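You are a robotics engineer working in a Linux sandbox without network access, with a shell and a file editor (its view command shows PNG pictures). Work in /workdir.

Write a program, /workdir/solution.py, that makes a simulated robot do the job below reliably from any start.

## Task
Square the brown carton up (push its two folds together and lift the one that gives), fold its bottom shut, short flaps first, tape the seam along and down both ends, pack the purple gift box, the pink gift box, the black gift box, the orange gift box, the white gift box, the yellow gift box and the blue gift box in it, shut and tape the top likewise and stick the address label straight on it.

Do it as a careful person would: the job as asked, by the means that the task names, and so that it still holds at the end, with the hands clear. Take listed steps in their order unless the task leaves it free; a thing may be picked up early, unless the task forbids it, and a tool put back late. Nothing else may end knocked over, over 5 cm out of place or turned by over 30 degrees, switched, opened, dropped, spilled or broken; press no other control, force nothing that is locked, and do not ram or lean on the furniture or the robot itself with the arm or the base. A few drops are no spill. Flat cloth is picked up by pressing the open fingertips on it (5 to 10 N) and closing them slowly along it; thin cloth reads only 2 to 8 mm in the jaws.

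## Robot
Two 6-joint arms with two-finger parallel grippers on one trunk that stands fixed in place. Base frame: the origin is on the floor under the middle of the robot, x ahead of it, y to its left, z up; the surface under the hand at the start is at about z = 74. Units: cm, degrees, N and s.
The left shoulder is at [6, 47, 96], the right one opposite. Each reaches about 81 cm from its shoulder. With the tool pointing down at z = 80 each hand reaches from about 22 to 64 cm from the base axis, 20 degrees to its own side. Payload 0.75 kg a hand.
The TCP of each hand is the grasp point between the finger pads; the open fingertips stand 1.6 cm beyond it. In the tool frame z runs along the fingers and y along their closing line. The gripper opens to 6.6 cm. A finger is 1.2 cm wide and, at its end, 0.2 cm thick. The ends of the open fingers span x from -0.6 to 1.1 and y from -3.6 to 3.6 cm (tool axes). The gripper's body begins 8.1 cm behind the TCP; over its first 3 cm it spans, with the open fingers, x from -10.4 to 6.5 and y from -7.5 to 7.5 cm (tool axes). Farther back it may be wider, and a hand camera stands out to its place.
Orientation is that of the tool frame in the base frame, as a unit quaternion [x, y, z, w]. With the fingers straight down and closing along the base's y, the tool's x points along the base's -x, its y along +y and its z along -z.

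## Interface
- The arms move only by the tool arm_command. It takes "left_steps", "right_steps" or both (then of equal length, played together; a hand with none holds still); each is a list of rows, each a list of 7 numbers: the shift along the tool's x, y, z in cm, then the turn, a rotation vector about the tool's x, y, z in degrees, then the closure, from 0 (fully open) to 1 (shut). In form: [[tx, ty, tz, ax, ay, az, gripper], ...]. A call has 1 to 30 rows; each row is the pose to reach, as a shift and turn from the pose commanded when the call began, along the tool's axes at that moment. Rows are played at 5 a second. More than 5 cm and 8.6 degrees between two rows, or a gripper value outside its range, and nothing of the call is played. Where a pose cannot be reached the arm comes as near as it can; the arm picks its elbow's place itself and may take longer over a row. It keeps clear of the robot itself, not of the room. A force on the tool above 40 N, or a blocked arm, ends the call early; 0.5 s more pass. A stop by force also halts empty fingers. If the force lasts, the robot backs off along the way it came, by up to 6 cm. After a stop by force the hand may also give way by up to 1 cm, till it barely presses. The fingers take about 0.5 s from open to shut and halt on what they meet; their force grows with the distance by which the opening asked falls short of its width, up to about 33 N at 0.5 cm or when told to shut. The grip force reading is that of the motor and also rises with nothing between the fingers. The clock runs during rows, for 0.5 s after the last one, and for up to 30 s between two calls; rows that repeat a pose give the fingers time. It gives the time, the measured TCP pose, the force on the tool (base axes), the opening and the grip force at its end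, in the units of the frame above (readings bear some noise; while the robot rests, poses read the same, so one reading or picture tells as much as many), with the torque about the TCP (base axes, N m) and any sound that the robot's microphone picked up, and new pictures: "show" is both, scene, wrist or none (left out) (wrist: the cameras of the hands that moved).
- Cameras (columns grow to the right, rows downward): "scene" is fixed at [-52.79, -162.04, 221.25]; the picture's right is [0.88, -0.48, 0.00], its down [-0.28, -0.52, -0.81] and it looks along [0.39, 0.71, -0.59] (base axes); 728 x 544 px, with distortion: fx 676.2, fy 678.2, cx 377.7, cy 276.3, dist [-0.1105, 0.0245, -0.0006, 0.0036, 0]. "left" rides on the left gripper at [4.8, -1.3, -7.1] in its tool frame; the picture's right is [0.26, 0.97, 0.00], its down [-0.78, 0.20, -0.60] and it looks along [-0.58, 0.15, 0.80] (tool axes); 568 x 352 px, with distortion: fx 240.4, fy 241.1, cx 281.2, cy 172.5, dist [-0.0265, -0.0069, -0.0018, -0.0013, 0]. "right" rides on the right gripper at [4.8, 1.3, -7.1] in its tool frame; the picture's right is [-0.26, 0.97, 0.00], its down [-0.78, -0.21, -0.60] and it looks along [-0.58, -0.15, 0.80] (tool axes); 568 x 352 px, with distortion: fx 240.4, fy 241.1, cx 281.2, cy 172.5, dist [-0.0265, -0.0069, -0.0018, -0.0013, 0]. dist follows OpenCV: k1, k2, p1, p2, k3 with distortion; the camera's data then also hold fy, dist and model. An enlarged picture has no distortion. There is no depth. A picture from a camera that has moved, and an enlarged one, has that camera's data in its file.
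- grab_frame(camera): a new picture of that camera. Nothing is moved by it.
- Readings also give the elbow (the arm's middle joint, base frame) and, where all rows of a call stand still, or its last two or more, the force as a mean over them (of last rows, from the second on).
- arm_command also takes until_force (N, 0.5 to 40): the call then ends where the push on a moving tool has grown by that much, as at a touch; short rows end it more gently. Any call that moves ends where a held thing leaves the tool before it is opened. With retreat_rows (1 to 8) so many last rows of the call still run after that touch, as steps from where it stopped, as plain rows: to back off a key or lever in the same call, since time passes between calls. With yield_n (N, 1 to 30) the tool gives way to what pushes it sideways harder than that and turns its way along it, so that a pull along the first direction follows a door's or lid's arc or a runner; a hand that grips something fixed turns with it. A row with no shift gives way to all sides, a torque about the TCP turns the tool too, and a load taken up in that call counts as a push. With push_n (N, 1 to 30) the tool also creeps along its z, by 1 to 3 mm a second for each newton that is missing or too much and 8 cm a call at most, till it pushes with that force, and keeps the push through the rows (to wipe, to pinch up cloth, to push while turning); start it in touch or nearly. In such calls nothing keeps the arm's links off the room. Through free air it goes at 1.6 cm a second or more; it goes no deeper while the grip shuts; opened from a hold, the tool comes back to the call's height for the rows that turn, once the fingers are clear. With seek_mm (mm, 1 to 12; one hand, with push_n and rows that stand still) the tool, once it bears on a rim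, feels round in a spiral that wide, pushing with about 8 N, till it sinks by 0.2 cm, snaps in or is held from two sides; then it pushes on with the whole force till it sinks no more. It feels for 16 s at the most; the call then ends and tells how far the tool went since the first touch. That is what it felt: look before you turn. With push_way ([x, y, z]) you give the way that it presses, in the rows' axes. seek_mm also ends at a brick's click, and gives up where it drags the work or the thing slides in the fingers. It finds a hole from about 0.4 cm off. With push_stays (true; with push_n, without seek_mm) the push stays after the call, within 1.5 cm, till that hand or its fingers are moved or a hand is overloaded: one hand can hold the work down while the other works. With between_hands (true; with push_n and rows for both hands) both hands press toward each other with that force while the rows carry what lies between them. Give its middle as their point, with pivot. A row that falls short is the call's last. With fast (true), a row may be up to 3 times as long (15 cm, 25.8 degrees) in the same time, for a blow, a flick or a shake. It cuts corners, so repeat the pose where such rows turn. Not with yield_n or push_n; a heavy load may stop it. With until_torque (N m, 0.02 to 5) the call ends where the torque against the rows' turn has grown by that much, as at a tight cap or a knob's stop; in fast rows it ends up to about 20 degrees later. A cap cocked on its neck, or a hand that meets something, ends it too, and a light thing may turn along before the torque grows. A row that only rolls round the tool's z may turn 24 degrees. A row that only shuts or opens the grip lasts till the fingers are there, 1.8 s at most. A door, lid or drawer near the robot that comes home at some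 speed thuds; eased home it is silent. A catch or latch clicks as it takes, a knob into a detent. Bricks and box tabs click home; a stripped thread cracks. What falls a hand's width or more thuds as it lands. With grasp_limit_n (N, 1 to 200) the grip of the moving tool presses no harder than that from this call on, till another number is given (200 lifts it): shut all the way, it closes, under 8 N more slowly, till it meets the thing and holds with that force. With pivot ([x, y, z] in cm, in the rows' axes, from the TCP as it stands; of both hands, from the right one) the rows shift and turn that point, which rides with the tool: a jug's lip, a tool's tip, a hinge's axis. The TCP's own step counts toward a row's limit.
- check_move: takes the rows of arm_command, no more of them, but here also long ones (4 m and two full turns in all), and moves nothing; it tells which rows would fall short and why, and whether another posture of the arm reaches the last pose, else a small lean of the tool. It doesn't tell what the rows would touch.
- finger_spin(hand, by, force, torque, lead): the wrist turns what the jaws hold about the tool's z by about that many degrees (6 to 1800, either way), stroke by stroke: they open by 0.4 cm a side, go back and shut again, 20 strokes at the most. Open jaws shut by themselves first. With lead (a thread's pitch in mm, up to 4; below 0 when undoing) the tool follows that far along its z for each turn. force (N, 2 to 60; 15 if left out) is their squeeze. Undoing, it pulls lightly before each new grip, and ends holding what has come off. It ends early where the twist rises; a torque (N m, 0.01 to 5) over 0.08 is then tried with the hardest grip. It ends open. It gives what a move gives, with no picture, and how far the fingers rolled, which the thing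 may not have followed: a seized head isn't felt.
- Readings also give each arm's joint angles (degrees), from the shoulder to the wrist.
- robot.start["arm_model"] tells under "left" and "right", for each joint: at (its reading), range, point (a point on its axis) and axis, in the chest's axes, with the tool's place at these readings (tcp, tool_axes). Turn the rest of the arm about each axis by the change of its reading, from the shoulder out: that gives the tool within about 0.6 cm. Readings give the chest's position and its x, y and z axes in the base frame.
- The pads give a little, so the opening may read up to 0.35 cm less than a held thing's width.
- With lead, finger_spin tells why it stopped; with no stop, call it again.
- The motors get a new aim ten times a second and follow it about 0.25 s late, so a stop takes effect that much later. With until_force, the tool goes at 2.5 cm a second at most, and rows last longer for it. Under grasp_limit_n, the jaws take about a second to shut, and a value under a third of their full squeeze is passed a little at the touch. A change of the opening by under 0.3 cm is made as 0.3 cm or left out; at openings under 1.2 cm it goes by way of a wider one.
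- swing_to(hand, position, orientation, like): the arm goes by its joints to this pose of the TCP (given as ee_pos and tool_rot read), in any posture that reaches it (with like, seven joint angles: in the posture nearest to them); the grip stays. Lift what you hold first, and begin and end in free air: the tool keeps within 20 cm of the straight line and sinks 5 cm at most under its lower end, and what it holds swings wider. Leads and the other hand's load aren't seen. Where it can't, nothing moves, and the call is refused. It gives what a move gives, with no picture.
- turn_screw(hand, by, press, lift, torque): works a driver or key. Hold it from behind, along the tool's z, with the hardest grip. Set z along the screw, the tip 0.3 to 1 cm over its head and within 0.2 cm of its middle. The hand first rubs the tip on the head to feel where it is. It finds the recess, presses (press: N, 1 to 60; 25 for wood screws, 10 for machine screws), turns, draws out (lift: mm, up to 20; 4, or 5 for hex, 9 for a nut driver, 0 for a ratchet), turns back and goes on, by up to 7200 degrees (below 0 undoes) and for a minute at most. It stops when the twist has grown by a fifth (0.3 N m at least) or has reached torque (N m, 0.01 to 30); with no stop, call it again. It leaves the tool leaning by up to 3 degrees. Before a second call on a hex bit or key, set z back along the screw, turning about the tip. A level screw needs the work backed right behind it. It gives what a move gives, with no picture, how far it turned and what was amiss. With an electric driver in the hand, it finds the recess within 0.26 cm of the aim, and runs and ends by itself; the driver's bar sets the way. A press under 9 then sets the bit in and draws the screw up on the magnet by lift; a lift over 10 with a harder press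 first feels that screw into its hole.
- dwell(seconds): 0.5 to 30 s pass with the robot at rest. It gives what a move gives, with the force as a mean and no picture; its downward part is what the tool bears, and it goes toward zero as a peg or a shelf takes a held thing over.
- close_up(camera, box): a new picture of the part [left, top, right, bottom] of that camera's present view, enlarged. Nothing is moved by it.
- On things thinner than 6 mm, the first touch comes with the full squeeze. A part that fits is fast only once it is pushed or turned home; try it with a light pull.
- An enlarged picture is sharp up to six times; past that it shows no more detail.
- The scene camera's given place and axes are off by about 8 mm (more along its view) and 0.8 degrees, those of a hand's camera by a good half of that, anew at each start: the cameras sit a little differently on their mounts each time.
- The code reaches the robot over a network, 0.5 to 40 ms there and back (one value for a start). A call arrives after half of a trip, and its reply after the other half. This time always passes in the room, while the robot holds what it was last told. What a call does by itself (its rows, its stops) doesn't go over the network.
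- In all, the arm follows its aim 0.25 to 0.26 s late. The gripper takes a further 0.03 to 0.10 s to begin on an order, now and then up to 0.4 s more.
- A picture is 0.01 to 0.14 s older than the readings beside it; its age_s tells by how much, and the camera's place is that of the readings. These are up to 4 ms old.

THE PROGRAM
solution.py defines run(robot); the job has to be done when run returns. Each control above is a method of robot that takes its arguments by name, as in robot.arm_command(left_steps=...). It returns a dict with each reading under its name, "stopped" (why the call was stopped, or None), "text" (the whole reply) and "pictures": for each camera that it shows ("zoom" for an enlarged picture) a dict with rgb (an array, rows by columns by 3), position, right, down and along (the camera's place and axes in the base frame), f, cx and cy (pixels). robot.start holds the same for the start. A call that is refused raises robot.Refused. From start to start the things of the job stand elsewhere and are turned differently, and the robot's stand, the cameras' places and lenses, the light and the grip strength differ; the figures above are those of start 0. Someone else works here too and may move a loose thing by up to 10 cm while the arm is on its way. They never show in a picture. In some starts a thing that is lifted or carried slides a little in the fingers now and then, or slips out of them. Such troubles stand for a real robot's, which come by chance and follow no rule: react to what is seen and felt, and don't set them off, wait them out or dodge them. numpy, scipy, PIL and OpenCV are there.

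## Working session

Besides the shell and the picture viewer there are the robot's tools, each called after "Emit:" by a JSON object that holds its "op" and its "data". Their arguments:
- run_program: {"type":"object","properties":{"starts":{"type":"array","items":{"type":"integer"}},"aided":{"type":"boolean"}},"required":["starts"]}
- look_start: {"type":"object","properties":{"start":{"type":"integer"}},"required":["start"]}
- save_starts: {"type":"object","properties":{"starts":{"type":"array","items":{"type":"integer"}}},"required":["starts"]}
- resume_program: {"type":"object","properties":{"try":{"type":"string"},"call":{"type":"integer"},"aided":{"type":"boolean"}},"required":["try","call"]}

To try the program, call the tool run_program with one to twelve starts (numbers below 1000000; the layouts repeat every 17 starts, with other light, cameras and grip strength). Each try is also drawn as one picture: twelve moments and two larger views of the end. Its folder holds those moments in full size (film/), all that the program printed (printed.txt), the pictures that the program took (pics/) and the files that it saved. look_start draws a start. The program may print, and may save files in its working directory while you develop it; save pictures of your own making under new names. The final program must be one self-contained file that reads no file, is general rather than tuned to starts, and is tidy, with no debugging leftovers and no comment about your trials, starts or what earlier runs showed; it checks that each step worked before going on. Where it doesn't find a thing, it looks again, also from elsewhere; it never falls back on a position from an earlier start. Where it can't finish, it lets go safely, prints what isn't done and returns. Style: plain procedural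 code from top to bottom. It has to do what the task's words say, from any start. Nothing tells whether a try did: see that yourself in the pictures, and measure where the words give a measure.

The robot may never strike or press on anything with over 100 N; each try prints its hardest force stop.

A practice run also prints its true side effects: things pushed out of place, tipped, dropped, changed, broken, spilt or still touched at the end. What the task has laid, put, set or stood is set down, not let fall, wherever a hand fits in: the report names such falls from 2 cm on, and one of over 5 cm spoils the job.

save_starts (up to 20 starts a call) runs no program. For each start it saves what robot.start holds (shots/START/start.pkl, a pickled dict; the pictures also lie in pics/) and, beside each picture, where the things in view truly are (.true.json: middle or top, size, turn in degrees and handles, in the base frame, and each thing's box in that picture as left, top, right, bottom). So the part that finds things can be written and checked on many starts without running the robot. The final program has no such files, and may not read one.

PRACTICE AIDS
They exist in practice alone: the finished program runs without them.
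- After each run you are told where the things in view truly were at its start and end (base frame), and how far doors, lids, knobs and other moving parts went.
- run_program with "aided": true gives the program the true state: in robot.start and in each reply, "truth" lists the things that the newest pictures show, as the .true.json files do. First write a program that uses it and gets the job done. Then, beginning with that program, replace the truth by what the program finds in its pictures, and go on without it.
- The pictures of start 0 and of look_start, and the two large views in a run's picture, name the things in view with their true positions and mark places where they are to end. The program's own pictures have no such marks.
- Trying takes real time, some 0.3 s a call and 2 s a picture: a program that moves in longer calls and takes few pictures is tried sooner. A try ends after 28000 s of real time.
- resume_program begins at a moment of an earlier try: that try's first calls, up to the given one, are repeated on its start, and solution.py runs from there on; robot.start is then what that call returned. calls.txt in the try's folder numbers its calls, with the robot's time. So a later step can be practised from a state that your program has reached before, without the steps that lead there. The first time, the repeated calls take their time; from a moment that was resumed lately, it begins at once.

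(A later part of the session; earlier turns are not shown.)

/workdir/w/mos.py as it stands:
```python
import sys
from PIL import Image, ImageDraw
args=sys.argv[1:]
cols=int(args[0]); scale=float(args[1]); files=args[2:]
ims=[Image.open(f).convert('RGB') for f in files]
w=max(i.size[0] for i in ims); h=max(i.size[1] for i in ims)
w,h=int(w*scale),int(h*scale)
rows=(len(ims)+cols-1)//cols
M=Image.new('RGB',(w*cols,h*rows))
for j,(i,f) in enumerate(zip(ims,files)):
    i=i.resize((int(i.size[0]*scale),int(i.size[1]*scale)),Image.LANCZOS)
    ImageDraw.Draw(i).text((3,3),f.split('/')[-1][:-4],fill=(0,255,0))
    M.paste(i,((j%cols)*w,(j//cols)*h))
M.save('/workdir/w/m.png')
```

Emit:
{"op": "resume_program", "data": {"try": "141_start334", "call": 445}}

```text
start 334: the program ran to its end; ended at 1316 s after 459 calls; force stops 0; side effects: none; picture: runs/146_start334/film.png
truly, at the start (base frame, cm): purple gift box middle [38.9, 48.1, 75.9], turned -180.0 degrees; brown carton inside top [30.8, 10.0, 82.8], turned -68.0 degrees; pink gift box middle [26.5, 36.0, 75.9], turned -167.0 degrees; black gift box middle [54.3, 16.5, 75.9], turned 94.0 degrees; orange gift box middle [37.5, 36.9, 75.9], turned -27.0 degrees; white gift box middle [36.2, -45.2, 75.9], turned -84.0 degrees; yellow gift box middle [72.6, -36.1, 75.9], turned 73.0 degrees; blue gift box middle [65.0, -26.1, 75.9], turned -179.0 degrees; address label middle [50.6, 34.7, 81.5], turned -83.0 degrees; brown carton back bottom flap middle [32.5, -7.6, 75.2], turned to 0.0 degrees (shut 90.0, open 0.0); brown carton back wall middle [41.2, -4.2, 75.2], turned to 178.0 degrees (shut 90.0, open 0.0); brown carton back top flap middle [50.0, -0.8, 75.2], turned to 0.0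 degrees (shut 90.0, open 0.0); brown carton left wall middle [33.7, 14.9, 74.9], turned to 2.0 degrees (shut 90.0, open 0.0); brown carton left top flap middle [42.1, 18.2, 74.9], turned to 0.0 degrees (shut 90.0, open 0.0); brown carton front bottom flap middle [26.3, 8.2, 74.2], turned to 0.0 degrees (shut 90.0, open 0.0); red tape gun middle [39.1, -31.7, 76.9], turned 8.0 degrees
truly, at the end (base frame, cm): brown carton middle [44.0, 4.7, 79.2], turned -46.0 degrees; address label middle [40.8, 1.1, 84.5], turned -135.0 degrees; brown carton left top flap middle [32.7, 4.2, 83.9], turned to 89.9 degrees (shut 90.0, open 0.0); brown carton left wall middle [29.5, 7.1, 79.2], turned to 87.7 degrees (shut 90.0, open 0.0); red tape gun middle [40.7, -31.4, 76.9], turned 9.0 degrees; brown carton front top flap middle [40.9, 1.7, 84.3], turned to 90.2 degrees (shut 90.0, open 0.0); label feeder middle [53.2, 35.0, 77.7], turned -83.0 degrees; brown carton back wall middle [32.1, -7.9, 79.2], turned to 92.3 degrees (shut 90.0, open 0.0); brown carton back top flap middle [35.2, -4.8, 84.3], turned to 90.2 degrees (shut 90.0, open 0.0); red spring middle [31.7, -57.0, 75.0], turned -90.0 degrees; brown carton right top flap middle [43.5, -7.4, 83.1], turned to 101.2 degrees (shut 90.0, open 0.0); brown carton right wall middle [46.5, -10.3, 79.2], turned to 87.7 degrees (shut 90.0, open 0.0); tall bronze bearing middle [41.2, -57.0, 75.3], turned -90.0 degrees; red spring middle [31.7, -62.2, 75.0], turned -20.0 degrees; low brass bearing middle [41.2, -63.0, 74.8], turned -87.0 degrees; dark bearing cap middle [52.7, -57.5, 74.9], turned -87.0 degrees
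truly, parts that move: brown carton back bottom flap turns from 90 (shut) to 0 (open) degrees: 0 at the start, -6 to 90.6 on the way, 90 at the end; brown carton back wall turns from 90 (shut) to 0 (open) degrees: 178 at the start, 45 to 178 on the way, 92.3 at the end; brown carton back top flap turns from 90 (shut) to 0 (open) degrees: 0 at the start, -80 to 90.6 on the way, 90.2 at the end; brown carton left wall turns from 90 (shut) to 0 (open) degrees: 2 at the start, 2 to 135 on the way, 87.7 at the end; brown carton left top flap turns from 90 (shut) to 0 (open) degrees: 0 at the start, 0 to 100.1 on the way, 89.9 at the end; brown carton front bottom flap turns from 90 (shut) to 0 (open) degrees: 0 at the start, -0.1 to 90.6 on the way, 90 at the end; brown carton left bottom flap turns from 90 (shut) to 0 (open) degrees: 0 at the start, 0 to 162.2 on the way, 89.7 at the end; brown carton front top flap turns from 90 (shut) to 0 (open) degrees: 0 at the start, -77.7 to 90.3 on the way, 90.2 at the end
```

```bash
cd /workdir && grep -n "^glance\|^==\|^tape\|^lies\|TROUBLE\|ALL DONE" runs/146_start334/printed.txt | head -30; grep -n "peek" src/flaps.py
```

```text
1:glance [ 36.1  -2.2 -47.5  -2.4 -44.9 -43.7  97.8 101.4] 0.71
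2:glance [ 36.1  -2.2 -47.5  -2.3  58.1  89.9  97.9 101.5] 0.79
3:glance [ 36.1  -2.2 -47.5  -3.   89.6  89.3  98.  100.1] 0.68
4:== 9 fold_top_flaps t=767 CHECKPOINT 481
14:glance [ 36.   -2.2 -47.6  -3.4  90.3  90.   97.9 100.3] 0.74
15:glance [ 36.1  -2.2 -47.7  -2.6  90.2  89.   98.  101.5] 0.68
16:glance [ 36.1  -2.2 -47.6  -2.1  84.5  89.   97.4 100.7] 0.71
34:tape {'left': False, 'right': True, 'top': False}
35:glance [ 36.6  -2.5 -47.9  -2.4  60.3  89.8  98.1 101.6] 0.7
36:glance [ 36.6  -2.5 -47.9  -2.1  86.1  90.1  98.5 101.7] 0.69
47:glance [ 36.7  -2.6 -47.8  -1.3  93.2  89.8  98.  102.3] 0.7
48:glance [ 36.7  -2.7 -47.9   0.4  88.8  89.2  98.2 101.2] 0.64
49:glance [ 36.6  -2.5 -48.   -2.1  84.5  89.   98.4 101.9] 0.64
65:tape {'left': True, 'right': True, 'top': False}
66:glance [ 36.9  -2.9 -49.3  -2.   87.5  90.6  98.  100.6] 0.67
77:glance [ 36.9  -2.9 -48.5  -2.1  92.1  89.2  98.1 102.1] 0.73
78:glance [ 37.   -3.  -48.8  -0.8  89.8  86.2  98.1 100.8] 0.64
79:glance [ 37.   -2.9 -48.6  -2.   84.3  86.1  98.  100.9] 0.5
94:tape {'left': True, 'right': True, 'top': True}
95:== 10 tape_shut t=1215 CHECKPOINT 815
99:lies [ 0.5 -0.1  0.9  3.9] 0.53
100:== 11 stick_label t=1307 CHECKPOINT 891
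101:ALL DONE
80:        glance(peek("right", apply(carton_now(), (0, 0, TOP)), -65, 35), near=(34, 94))
124:        glance(peek("right", apply(carton_now(), (5, 0, TOP)), -65, 35), righthand=(40, 110))
```

```bash
cd /workdir && sed -n 4,95p runs/146_start334/printed.txt | cut -c1-150; ls runs/146_start334/*.png | tr '\n' ' ' | sed 's#runs/146_start334/##g'
```

```text
== 9 fold_top_flaps t=767 CHECKPOINT 481
gun [147.8   1.    1.1  -0.1   0.2] 0.7 0.83
gun [145.4   1.1   0.7  -0.    0.2] 0.3 0.53
   press -9.6 -4.9 [-2.2 -0.2  0.1] 2.24
   press -9.3 -4.9 [-2.3 -0.2  0. ] 2.25
   press -9.3 -3.0 [-2.2 -0.3 -0.3] 2.25
   press -8.9 -3.0 [-2.4 -0.2 -0.2] 2.25
   press -8.9 -1.2 [-2.3 -0.3 -0.3] 2.27
gun [145.1   0.6   1.3   0.    0.6] 0.5 0.34
gun [151.1   0.8   1.2  -0.1  -0.4] 0.4 0.47
glance [ 36.   -2.2 -47.6  -3.4  90.3  90.   97.9 100.3] 0.74
glance [ 36.1  -2.2 -47.7  -2.6  90.2  89.   98.  101.5] 0.68
glance [ 36.1  -2.2 -47.6  -2.1  84.5  89.   97.4 100.7] 0.71
   slope (-2, 4) 0.9691176321809442
gun [146.    1.5   1.7  -1.8   0.1] 0.2 0.45
gun [144.2   1.5   1.6   0.4   0.1] 0.2 0.74
   press 13.0 -0.7 [1.1 0.6 0.4] 2.18
   press 12.4 -0.7 [1.8 0.9 0.7] 2.18
   press 12.4 -0.7 [1.7 0.9 0.8] 2.18
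   press 12.4 -2.9 [1.6 0.8 0.8] 2.18
   press 12.4 -4.6 [1.7 1.  0.8] 2.18
   press 12.4 -5.9 [1.5 0.9 0.5] 2.21
gun [146.6   1.2   1.2  -0.4  -1.2] 0.2 0.57
stopped: stopped in row 4 (right hand): the held thing left the tool; the commanded pose is now the measured one
fallen [ 52.5 -33.3   0.6  -2.7 175.3   0.2] 0.52/0.16 0.52/0.15 0.49/0.05 0.51/0.04
gun [93.1  0.8  1.2 -0.  -0.3] 1.8 0.6
gun [98.6  0.8  1.2  0.  -0.3] 1.0 0.8
gun [98.6  0.8  1.2  0.  -0.3] 8.0 0.88
gun [109.6   0.8   1.2   0.1  -0.5] 0.9 0.5
inspect [ 36.4  -2.6 -47.4  -1.4  85.   89.5  98.2 101.8] [np.float64(0.55)]
tape {'left': False, 'right': True, 'top': False}
glance [ 36.6  -2.5 -47.9  -2.4  60.3  89.8  98.1 101.6] 0.7
glance [ 36.6  -2.5 -47.9  -2.1  86.1  90.1  98.5 101.7] 0.69
gun [147.9   0.9   1.1  -0.    0.2] 2.4 0.62
gun [151.8   0.5   1.4   0.1   0.2] 0.7 0.45
gun [144.3   1.1   0.8   0.    0. ] 0.2 0.65
   press -9.6 -4.9 [-2.1 -0.1 -0. ] 2.24
   press -8.9 -4.9 [-2.4 -0.2 -0.1] 2.28
   press -8.5 -4.9 [-2.5 -0.2 -0.2] 2.29
   press -8.5 -3.0 [-2.3 -0.2 -0.3] 2.3
   press -8.1 -3.0 [-2.6 -0.3 -0.1] 2.31
   press -8.1 -1.2 [-2.6 -0.2 -0.4] 2.31
gun [143.    0.6   1.3  -0.    0.2] 0.6 0.37
glance [ 36.7  -2.6 -47.8  -1.3  93.2  89.8  98.  102.3] 0.7
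glance [ 36.7  -2.7 -47.9   0.4  88.8  89.2  98.2 101.2] 0.64
glance [ 36.6  -2.5 -48.   -2.1  84.5  89.   98.4 101.9] 0.64
   slope (2, 8) 0.9689407021873621
gun [146.    1.3   1.6   0.1   0.1] 0.1 0.69
   press 13.0 -0.9 [1.  0.5 0.5] 2.18
   press 12.3 -0.9 [1.6 0.7 0.4] 2.19
   press 11.9 -0.9 [1.8 0.8 0.5] 2.24
   press 11.9 -0.9 [1.6 0.8 0.1] 2.28
   press 11.6 -0.9 [ 1.6  0.8 -0. ] 2.34
   press 11.2 -0.9 [ 1.7  0.8 -0.3] 2.39
   press 11.2 -2.9 [1.6 0.9 0.4] 2.39
   press 10.9 -2.9 [1.9 1.  0.2] 2.4
   press 10.9 -4.6 [1.8 1.  0.3] 2.4
   press 10.9 -5.9 [1.6 1.  0.1] 2.4
   press 10.6 -5.9 [ 1.8  1.  -0.3] 2.42
gun [148.7   1.2   1.1  -1.8  -3.8] 0.3 0.49
inspect [ 36.9  -2.9 -48.5  -1.9  89.6  90.5  98.1 101.5] [np.float64(0.66)]
tape {'left': True, 'right': True, 'top': False}
glance [ 36.9  -2.9 -49.3  -2.   87.5  90.6  98.  100.6] 0.67
gun [146.9   1.    1.   -0.1   0.1] 0.6 0.76
gun [144.6   1.1   0.7  -0.    0.2] 0.3 0.54
   press -9.6 -4.9 [-2.3 -0.3 -0.1] 2.23
   press -9.2 -4.9 [-2.4 -0.3 -0.1] 2.25
   press -8.9 -4.9 [-2.4 -0.2 -0.1] 2.28
   press -8.6 -4.9 [-2.4 -0.3 -0.2] 2.3
   press -8.2 -4.9 [-2.7 -0.3 -0.2] 2.31
   press -8.2 -3.0 [-2.6 -0.4 -0.3] 2.33
   press -8.2 -1.2 [-2.6 -0.2 -0.4] 2.33
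gun [143.5   0.8   1.2   0.    0.7] 0.9 0.47
glance [ 36.9  -2.9 -48.5  -2.1  92.1  89.2  98.1 102.1] 0.73
glance [ 37.   -3.  -48.8  -0.8  89.8  86.2  98.1 100.8] 0.64
glance [ 37.   -2.9 -48.6  -2.   84.3  86.1  98.  100.9] 0.5
   slope (2, 8) 0.9689013971925099
gun [145.8   1.3   1.7  -0.6   0. ] 0.2 0.68
   press 13.0 -0.9 [1.  0.4 0.4] 2.18
   press 12.3 -0.9 [1.7 0.6 0.5] 2.18
   press 12.3 -0.9 [1.6 0.7 0.4] 2.18
   press 12.0 -0.9 [1.8 0.8 0.4] 2.21
   press 12.0 -2.9 [1.6 0.8 0.5] 2.24
   press 11.6 -2.9 [1.7 0.8 0.1] 2.29
   press 11.6 -4.6 [1.6 0.9 0.3] 2.3
   press 11.3 -4.6 [1.7 0.8 0.2] 2.33
   press 11.3 -5.9 [1.6 1.  0.2] 2.34
   press 10.9 -5.9 [1.7 1.  0.1] 2.36
gun [149.1   1.1   1.1  -1.7  -4.5] 0.2 0.57
inspect [ 37.3  -3.3 -48.8  -2.   86.8  88.2  98.2 100.8] [np.float64(0.55)]
tape {'left': True, 'right': True, 'top': True}
== 10 tape_shut t=1215 CHECKPOINT 815
film.png l491.png l496.png l505.png l507.png l513.png l524.png l532.png l544.png l562.png l575.png l577.png l588.png l593.png l597.png l601.png l630.png l635.png l645.png l647.png l653.png l664.png l671.png l688.png l700.png l705.png l709.png l734.png l741.png l752.png l754.png l760.png l771.png l779.png l795.png l808.png l813.png l819.png l886.png l891.png r457.png r476.png r480.png r484.png r554.png r557.png r560.png r565.png r585.png r590.png r599.png r604.png r615.png r618.png r623.png r697.png r702.png r707.png r712.png r723.png r727.png r805.png r810.png r815.png r835.png r838.png r888.png z458.png z477.png z481.png z485.png z492.png z497.png z506.png z508.png z514.png z525.png z533.png z545.png z555.png z558.png z567.png z576.png z578.png z586.png z591.png z616.png z619.png z624.png z631.png z636.png z646.png z648.png z654.png z665.png z672.png z689.png z698.png z703.png z724.png z728.png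 z735.png z742.png z753.png z755.png z761.png z772.png z780.png z796.png z806.png z811.png z820.png z836.png z839.png z889.png 
```

```bash
cd /workdir && d=runs/146_start334; python3 w/mos.py 3 0.9 $d/z591.png $d/l588.png $d/r590.png $d/z703.png $d/l700.png $d/r702.png $d/z811.png $d/l808.png $d/r810.png
```

```text
(no output)
```

View /workdir/w/m.png

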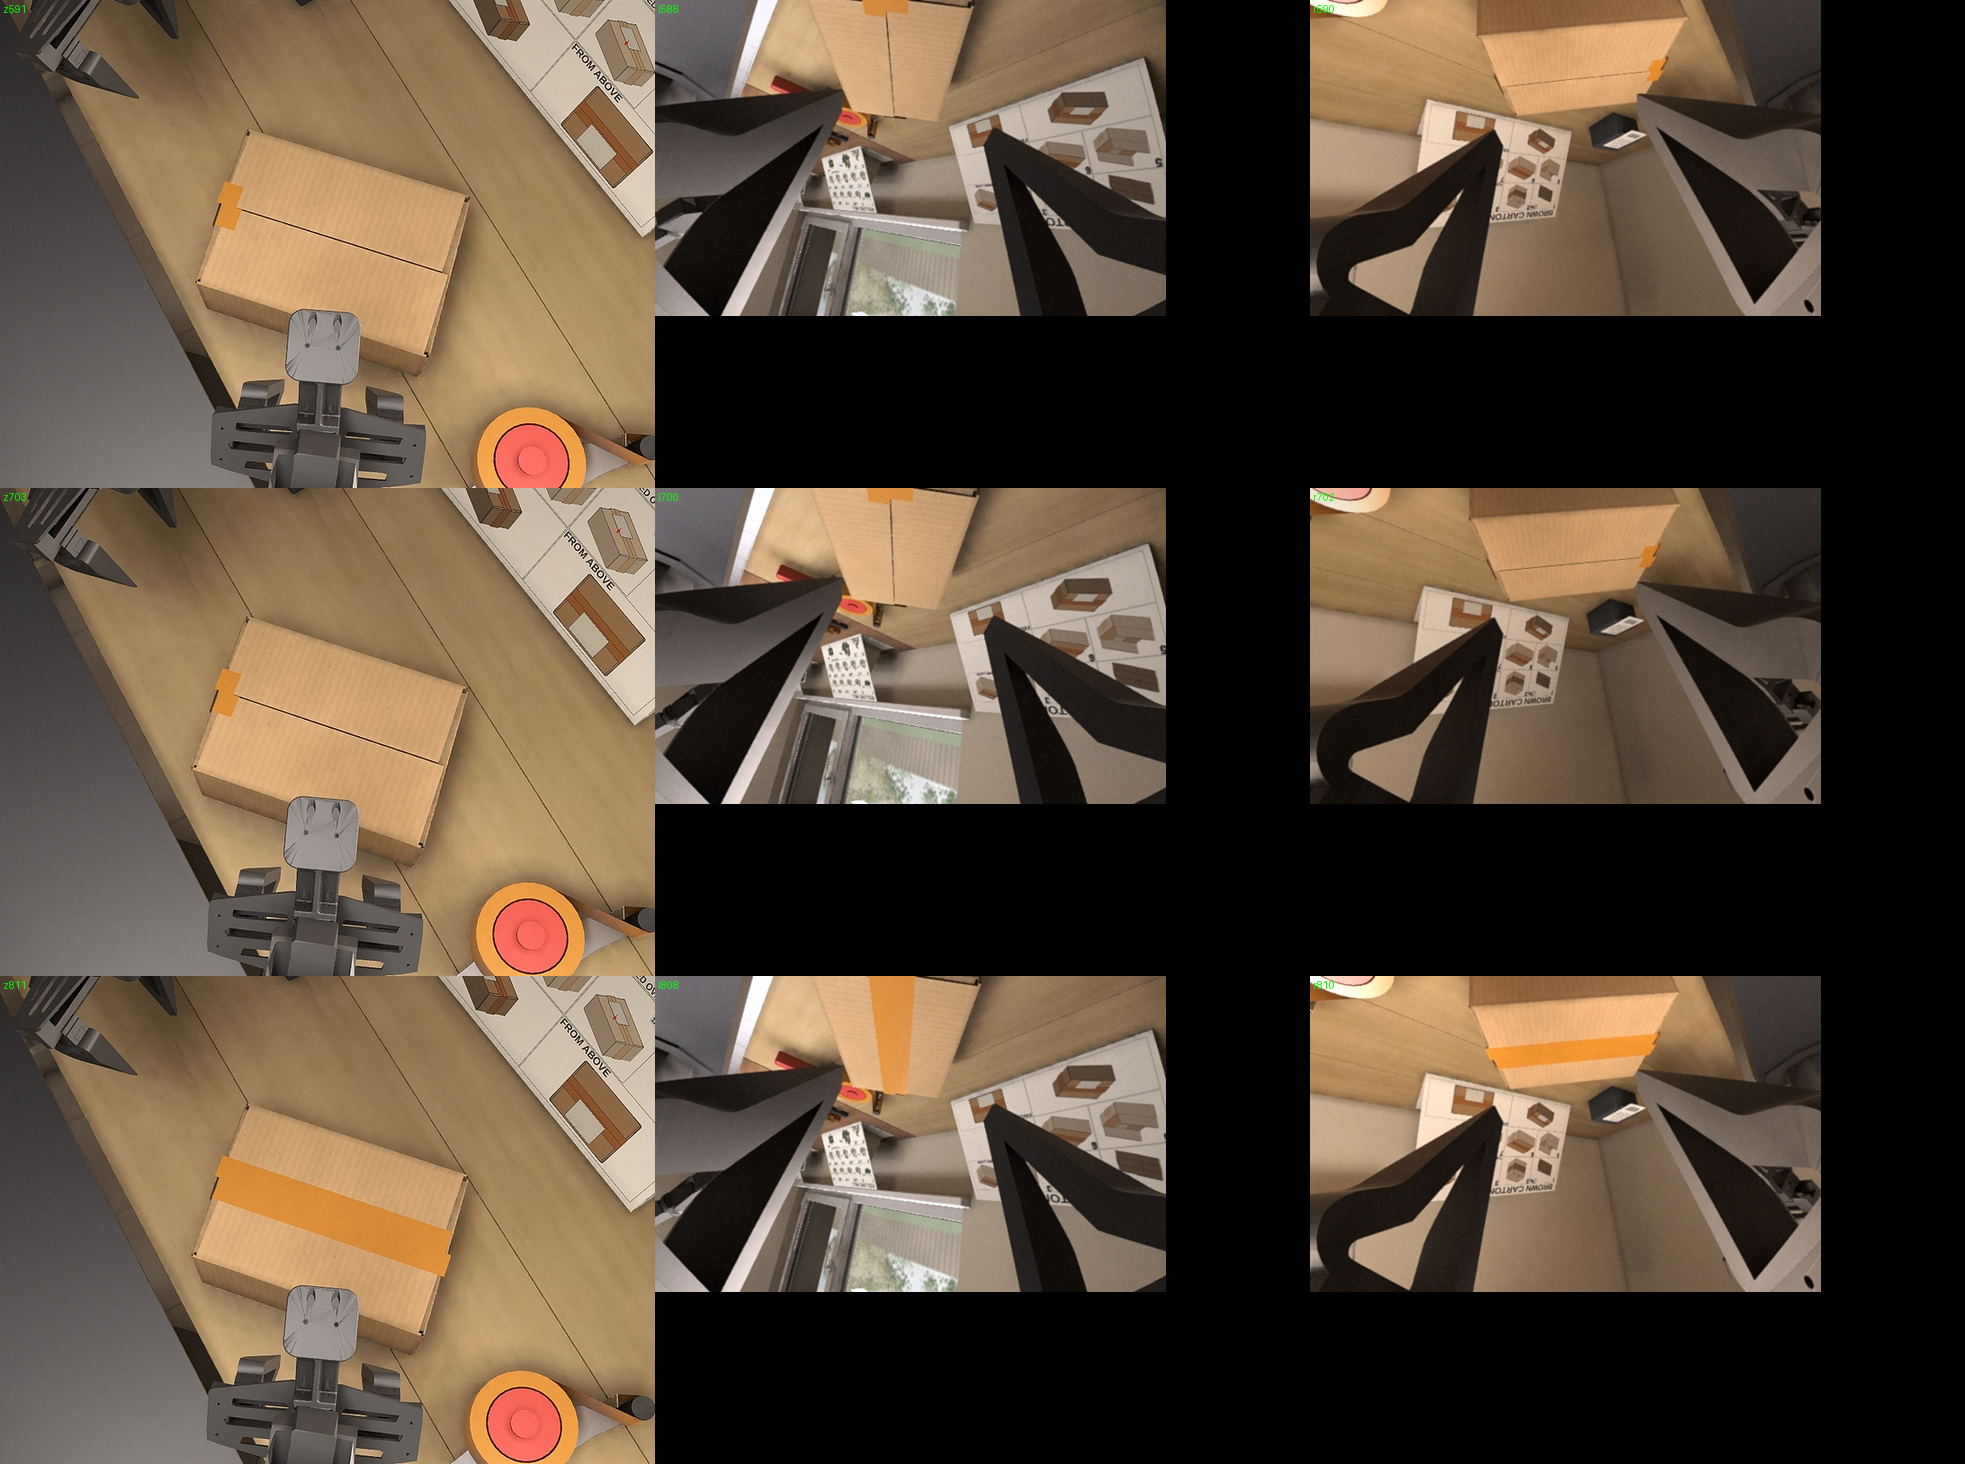

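```bash
cd /workdir && for r in 135 138 140 141; do echo "run $r: $(cat runs/${r}_start*/printed.txt | grep -c '^tape') checks; top False $(cat runs/${r}_start*/printed.txt | grep '^tape' | grep -c "'top': False"); left False $(cat runs/${r}_start*/printed.txt | grep '^tape' | grep -c "'left': False"); right False $(cat runs/${r}_start*/printed.txt | grep '^tape' | grep -c "'right': False")"; done; grep -H '^tape' runs/1{35,38,40,41}_start*/printed.txt | grep False | sed 's#runs/##; s#/printed.txt##'; diff src_v140/tape.py src/tape.py; cat w/strokes.py; ls w/*.py | tr '\n' ' '
```

```text
run 135: 22 checks; top False 0; left False 0; right False 2
run 138: 21 checks; top False 0; left False 0; right False 3
run 140: 23 checks; top False 0; left False 0; right False 3
run 141: 22 checks; top False 0; left False 0; right False 4
135_start306:tape {'left': True, 'right': False, 'top': True}
135_start308:tape {'left': True, 'right': False, 'top': True}
138_start311:tape {'left': True, 'right': False, 'top': True}
138_start314:tape {'left': True, 'right': False, 'top': True}
138_start318:tape {'left': True, 'right': False, 'top': True}
140_start323:tape {'left': True, 'right': False, 'top': True}
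140_start326:tape {'left': True, 'right': False, 'top': True}
140_start326:tape {'left': True, 'right': False, 'top': True}
141_start337:tape {'left': True, 'right': False, 'top': True}
141_start337:tape {'left': True, 'right': False, 'top': True}
141_start337:tape {'left': True, 'right': False, 'top': True}
141_start337:tape {'left': True, 'right': False, 'top': True}
6a7,8
> # Pressing on the top or on the right end, the arm gives way toward the far side, so it aims beside the seam.
> BESIDE = -0.9
170,171c172,173
<     axes = np.column_stack([rot_y(-slope) @ -X, rot_y(-slope) @ UP, Y])
<     return carton_now() @ put(ROLLER, (x, y, TOP + z), axes) @ inv(gun_in_tool(*GUN["seat"]))
---
>     axes = rot_z(-angle_of("shear")) @ np.column_stack([rot_y(-slope) @ -X, rot_y(-slope) @ UP, Y])
>     return carton_now() @ put(ROLLER, (x, y + GUN["aside"], TOP + z), axes) @ inv(gun_in_tool(*GUN["seat"]))
182c184
<         T = carton_now() @ put(TIP, (-HALF[0] - 0.4, 0, TOP - 3), tool_axes(lean(X, slope), flip * Y))
---
>         T = carton_now() @ put(TIP, (-HALF[0] - 0.4, 0, TOP - 3), rot_z(-angle_of("shear")) @ tool_axes(lean(X, slope), flip * Y))
202c204
<         roll((x, z + tipped - np.clip(roller_lag()[2], -0.3, 0.8), slope))
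---
>         roll((x, z + tipped - np.clip(roller_lag()[2], -0.3, 0.8), slope, BESIDE * (end > 0)))
226c228
<     roll((landing, 3, 78), (landing, depth, 78, -0.9))
---
>     roll((landing, 3, 78), (landing, depth, 78, BESIDE))
232c234
<         roll((x - roller_lag()[0], depth, 78, -0.9))
---
>         roll((x - roller_lag()[0], depth, 78, BESIDE))
237c239,240
<     """Eases both hands off the flaps and looks whether the tape keeps them down; if not, the left hand presses them down again."""
---
>     """Eases both hands off the flaps and looks whether the tape keeps them down; if not, they rise together,
>     and the left hand presses them down again."""
241c244,245
<     holds = min(angle_of("near"), angle_of("far")) > 76
---
>     angles = angle_of("near"), angle_of("far")
>     holds = min(angles) > 76 or max(angles) > 85
251c255
<         roll((15, start, slopes[0]))
---
>         roll((15, start, slopes[0], BESIDE))
255c259
<         roll((15, 1.0, slopes[0]))
---
>         roll((15, 1.0, slopes[0], BESIDE))
266,268c270,272
<     strokes = [[rolling(18, height + 4, first), rolling(16, height, first), rolling(11, height - 0.5, first), rolling(11, -6.4, last),
<                 rolling(16, -6.4, last)] for first, last in slopes]
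<     merit, number, _, q = rate("right", strokes, SHELL, reach=6, gap=1.0)
---
>     strokes = [[(18, height + 4, first), (16, height, first), (11, height - 0.5, first), (11, -6.4, last), (16, -6.4, last)]
>                for first, last in slopes]
>     merit, number, _, q = rate("right", [[rolling(*place, BESIDE) for place in stroke] for stroke in strokes], SHELL, reach=6, gap=1.0)
274c278
<         roll((16.5, height, slopes[number][0]))
---
>         roll((16.5, height, slopes[number][0], BESIDE))
333c337
<     """Tapes the seam that the left hand holds shut, and again, pressing harder, where any of the tape is missing."""
---
>     """Tapes the seam that the left hand holds shut; and again, a little aside and harder, where any of the tape is missing."""
335c339,340
<     for height, push in ((-0.7, 1.6), (-0.4, 1.8), (-1.0, 2.0), (0.2, 2.2)):
---
>     for height, aside, push in ((-0.7, 0.0, 1.6), (-0.9, -0.8, 1.8), (-0.9, 0.8, 1.8), (-0.5, 0.0, 2.1), (-1.1, -1.5, 2.1), (-1.1, 1.5, 2.1)):
>         GUN["aside"] = aside
import sys,glob,re,numpy as np
rows=[]
for run in sys.argv[1:]:
  for d in sorted(glob.glob('/workdir/runs/%s_*'%run)):
    L=[re.sub(r'\s+',' ',l.replace('[ ','[')).strip() for l in open(d+'/printed.txt') if l.strip()]
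    cur=None; phase='B'; place=None
    for l in L:
        if l.startswith('== 8'): phase='T'
        if l.startswith(('glance','inspect')): place=np.array([float(x) for x in l.split('[')[1].split()[:3]])
        if l.startswith('slope'): cur=dict(slope=l.split(')')[0][7:],gun=[],press=[],place=place)
        elif cur is not None and l.startswith('gun') and not cur['press']: cur['gun']=l.split('[')[1].split(']')[0]
        elif cur is not None and l.startswith('press'):
            v=[float(x) for x in re.findall(r'-?\d+\.?\d*',l)]; cur['press'].append(v)
        elif cur is not None and l.startswith('tape'):
            ok="'right': True" in l
            P=cur['press']
            if P:
                a,b=cur['place'],place; h=lambda t:np.array([np.cos(np.radians(t)),np.sin(np.radians(t))])
                e=b[:2]+12.3*h(b[2])-a[:2]-12.3*h(a[2]); dx,dy=e@h(a[2]),e@h(a[2]+90)
                f=lambda p:'%.1f %.1f|%.1f %.1f %.1f'%tuple(p[:5])
                rows.append((phase,P[-1][3]-dy,'%s %s %s %s %s dx %.1f dy %.1f dyaw %.1f  rel %.1f  readx %.1f  %s'%(d[-12:],phase,'ok ' if ok else 'BAD',cur['slope'].ljust(7),cur['gun'].ljust(24),dx,dy,b[2]-a[2],P[-1][3]-dy,P[-1][0]+P[-1][2]-dx,f(P[-1]))))
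            cur=None
for r in sorted(rows): print(r[2])
w/act.py w/act2.py w/act3.py w/all.py w/ck.py w/d1.py w/d2.py w/d3.py w/dev.py w/dry.py w/dry_patch.py w/e1.py w/e10.py w/e11.py w/e12.py w/e13.py w/e14.py w/e141.py w/e142.py w/e143.py w/e15.py w/e16.py w/e17.py w/e18.py w/e19.py w/e2.py w/e20.py w/e21.py w/e22.py w/e23.py w/e24.py w/e25.py w/e26.py w/e27.py w/e28.py w/e29.py w/e3.py w/e30.py w/e31.py w/e32.py w/e33.py w/e34.py w/e35.py w/e36.py w/e37.py w/e38.py w/e39.py w/e4.py w/e40.py w/e41.py w/e42.py w/e43.py w/e44.py w/e45.py w/e46.py w/e47.py w/e48.py w/e49.py w/e5.py w/e50.py w/e51.py w/e52.py w/e53.py w/e54.py w/e55.py w/e56.py w/e57.py w/e58.py w/e59.py w/e6.py w/e60.py w/e61.py w/e62.py w/e63.py w/e64.py w/e65.py w/e66.py w/e67.py w/e68.py w/e69.py w/e7.py w/e70.py w/e71.py w/e72.py w/e73.py w/e74.py w/e75.py w/e76.py w/e77.py w/e8.py w/e9.py w/ed.py w/ends.py w/film.py w/fl.py w/g1.py w/g2.py w/g3.py w/g4.py w/g5.py w/gun.py w/lab1.py w/lab2.py w/lab3.py w/label_old.py w/lay.py w/lg.py w/maps.py w/mklay.py w/mos.py w/motion_old.py w/o334.py w/off.py w/ov.py w/p.py w/s138.py w/setup_before_vblock.py w/setup_vblock.py w/strokes.py w/survey_old.py w/t1.py w/t10.py w/t11.py w/t12.py w/t13.py w/t14.py w/t15.py w/t16.py w/t2.py w/t20.py w/t21.py w/t3.py w/t4.py w/t5.py w/t50.py w/t6.py w/t7.py w/t8.py w/t9.py w/truths.py w/up.py w/v1.py w/v10.py w/v11.py w/v12.py w/v13.py w/v14.py w/v2.py w/v3.py w/v4.py w/v5.py w/v6.py w/v7.py w/v8.py w/v9.py w/vision_old.py w/x1.py w/x2.py w/x3.py 
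```

```bash
cd /workdir && for r in 142 143 144; do echo "--- $r"; grep -v '^ *$' runs/${r}_start337/printed.txt | grep -v '^gun\|^inspect\|^glance' | cut -c1-140 | head -50; done
```

```text
--- 142
   press -9.6 -4.9 [-2.2 -0.1  0.1] 2.24
   press -9.2 -4.9 [-2.2 -0.3  0. ] 2.26
   press -8.9 -4.9 [-2.4 -0.3 -0. ] 2.27
   press -8.9 -3.0 [-2.2 -0.2 -0.3] 2.27
   press -8.6 -3.0 [-2.6 -0.2  0.1] 2.27
   press -8.6 -1.2 [-2.5 -0.4 -0.3] 2.29
CHECKPOINT 523
--- 143
SIDE 1.5
   slope (2, 8) 0.966486714612224
   press 13.0 -0.7 [1.  0.6 0.4] 2.17
   press 12.3 -0.7 [1.7 0.8 0.5] 2.17
   press 12.3 -0.7 [1.7 0.9 0.6] 2.17
   press 12.3 -2.9 [1.7 0.9 0.5] 2.18
   press 12.3 -4.6 [1.6 0.8 0.6] 2.18
   press 12.3 -5.9 [1.4 0.8 0.6] 2.2
   press 12.0 -5.9 [1.6 1.  0.2] 2.24
SIDE -4.5
   slope (2, 8) 0.9758310940951604
TROUBLE 555 the right hand cannot reach [ 54. -20. 118.] ['wall_shot', 'move', 'move', 'plan_rows', 'next_row']
CHECKPOINT 555
--- 144
SIDE -3.6
   slope (-2, 4) 0.9673892318489102
   press 13.0 -0.7 [1.2 0.8 0.6] 2.17
   press 12.4 -0.7 [1.7 1.  0.7] 2.17
   press 12.4 -0.7 [1.7 1.  0.9] 2.17
   press 12.4 -2.9 [1.7 1.  0.8] 2.17
   press 12.4 -4.6 [1.7 1.2 0.8] 2.17
   press 12.4 -5.9 [1.6 1.  0.6] 2.18
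SIDE -2.7
   slope (-2, 4) 0.9630723517739758
   press 13.0 -0.7 [1.1 0.7 0.6] 2.17
   press 12.3 -0.7 [1.6 1.  0.8] 2.17
   press 12.3 -0.7 [1.6 1.  0.9] 2.17
   press 12.3 -2.9 [1.6 1.  0.6] 2.17
   press 12.3 -4.6 [1.5 1.  0.7] 2.17
   press 12.3 -5.9 [1.5 0.9 0.3] 2.18
SIDE -0.9
   slope (-2, 4) 0.9609747247914504
   press 13.0 -0.7 [0.9 0.5 0.3] 2.17
   press 12.3 -0.7 [1.4 0.8 0.6] 2.17
   press 12.0 -0.7 [1.7 1.  0.8] 2.17
   press 12.0 -0.7 [1.7 1.  0.8] 2.17
   press 12.0 -2.9 [1.7 0.9 0.7] 2.17
   press 12.0 -4.6 [1.6 1.  0.9] 2.17
   press 12.0 -5.9 [1.5 1.  0.6] 2.18
```

```bash
cd /workdir && d=runs/146_start334; python3 w/mos.py 3 0.9 $d/z508.png $d/z514.png $d/l513.png $d/z648.png $d/z654.png $d/l653.png $d/z755.png $d/z761.png $d/l760.png; sed -n '500,515p;748,762p' $d/calls.txt | cut -c1-100
```

```text
500 794.9 s arm_command
501 796.0 s arm_command
502 796.9 s arm_command
503 798.0 s arm_command
504 801.3 s arm_command
505 801.3 s grab_frame
506 801.4 s close_up
507 802.0 s grab_frame
508 802.1 s close_up
509 805.7 s arm_command
510 806.8 s arm_command
511 807.9 s arm_command
512 809.0 s arm_command
513 809.0 s grab_frame
514 809.2 s close_up
515 811.4 s arm_command
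748 1132.2 s arm_command
749 1133.3 s arm_command
750 1134.4 s arm_command
751 1137.5 s arm_command
752 1137.5 s grab_frame
753 1137.7 s close_up
754 1138.2 s grab_frame
755 1138.3 s close_up
756 1141.9 s arm_command
757 1143.0 s arm_command
758 1144.2 s arm_command
759 1145.3 s arm_command
760 1145.3 s grab_frame
761 1145.5 s close_up
762 1147.6 s arm_command
```

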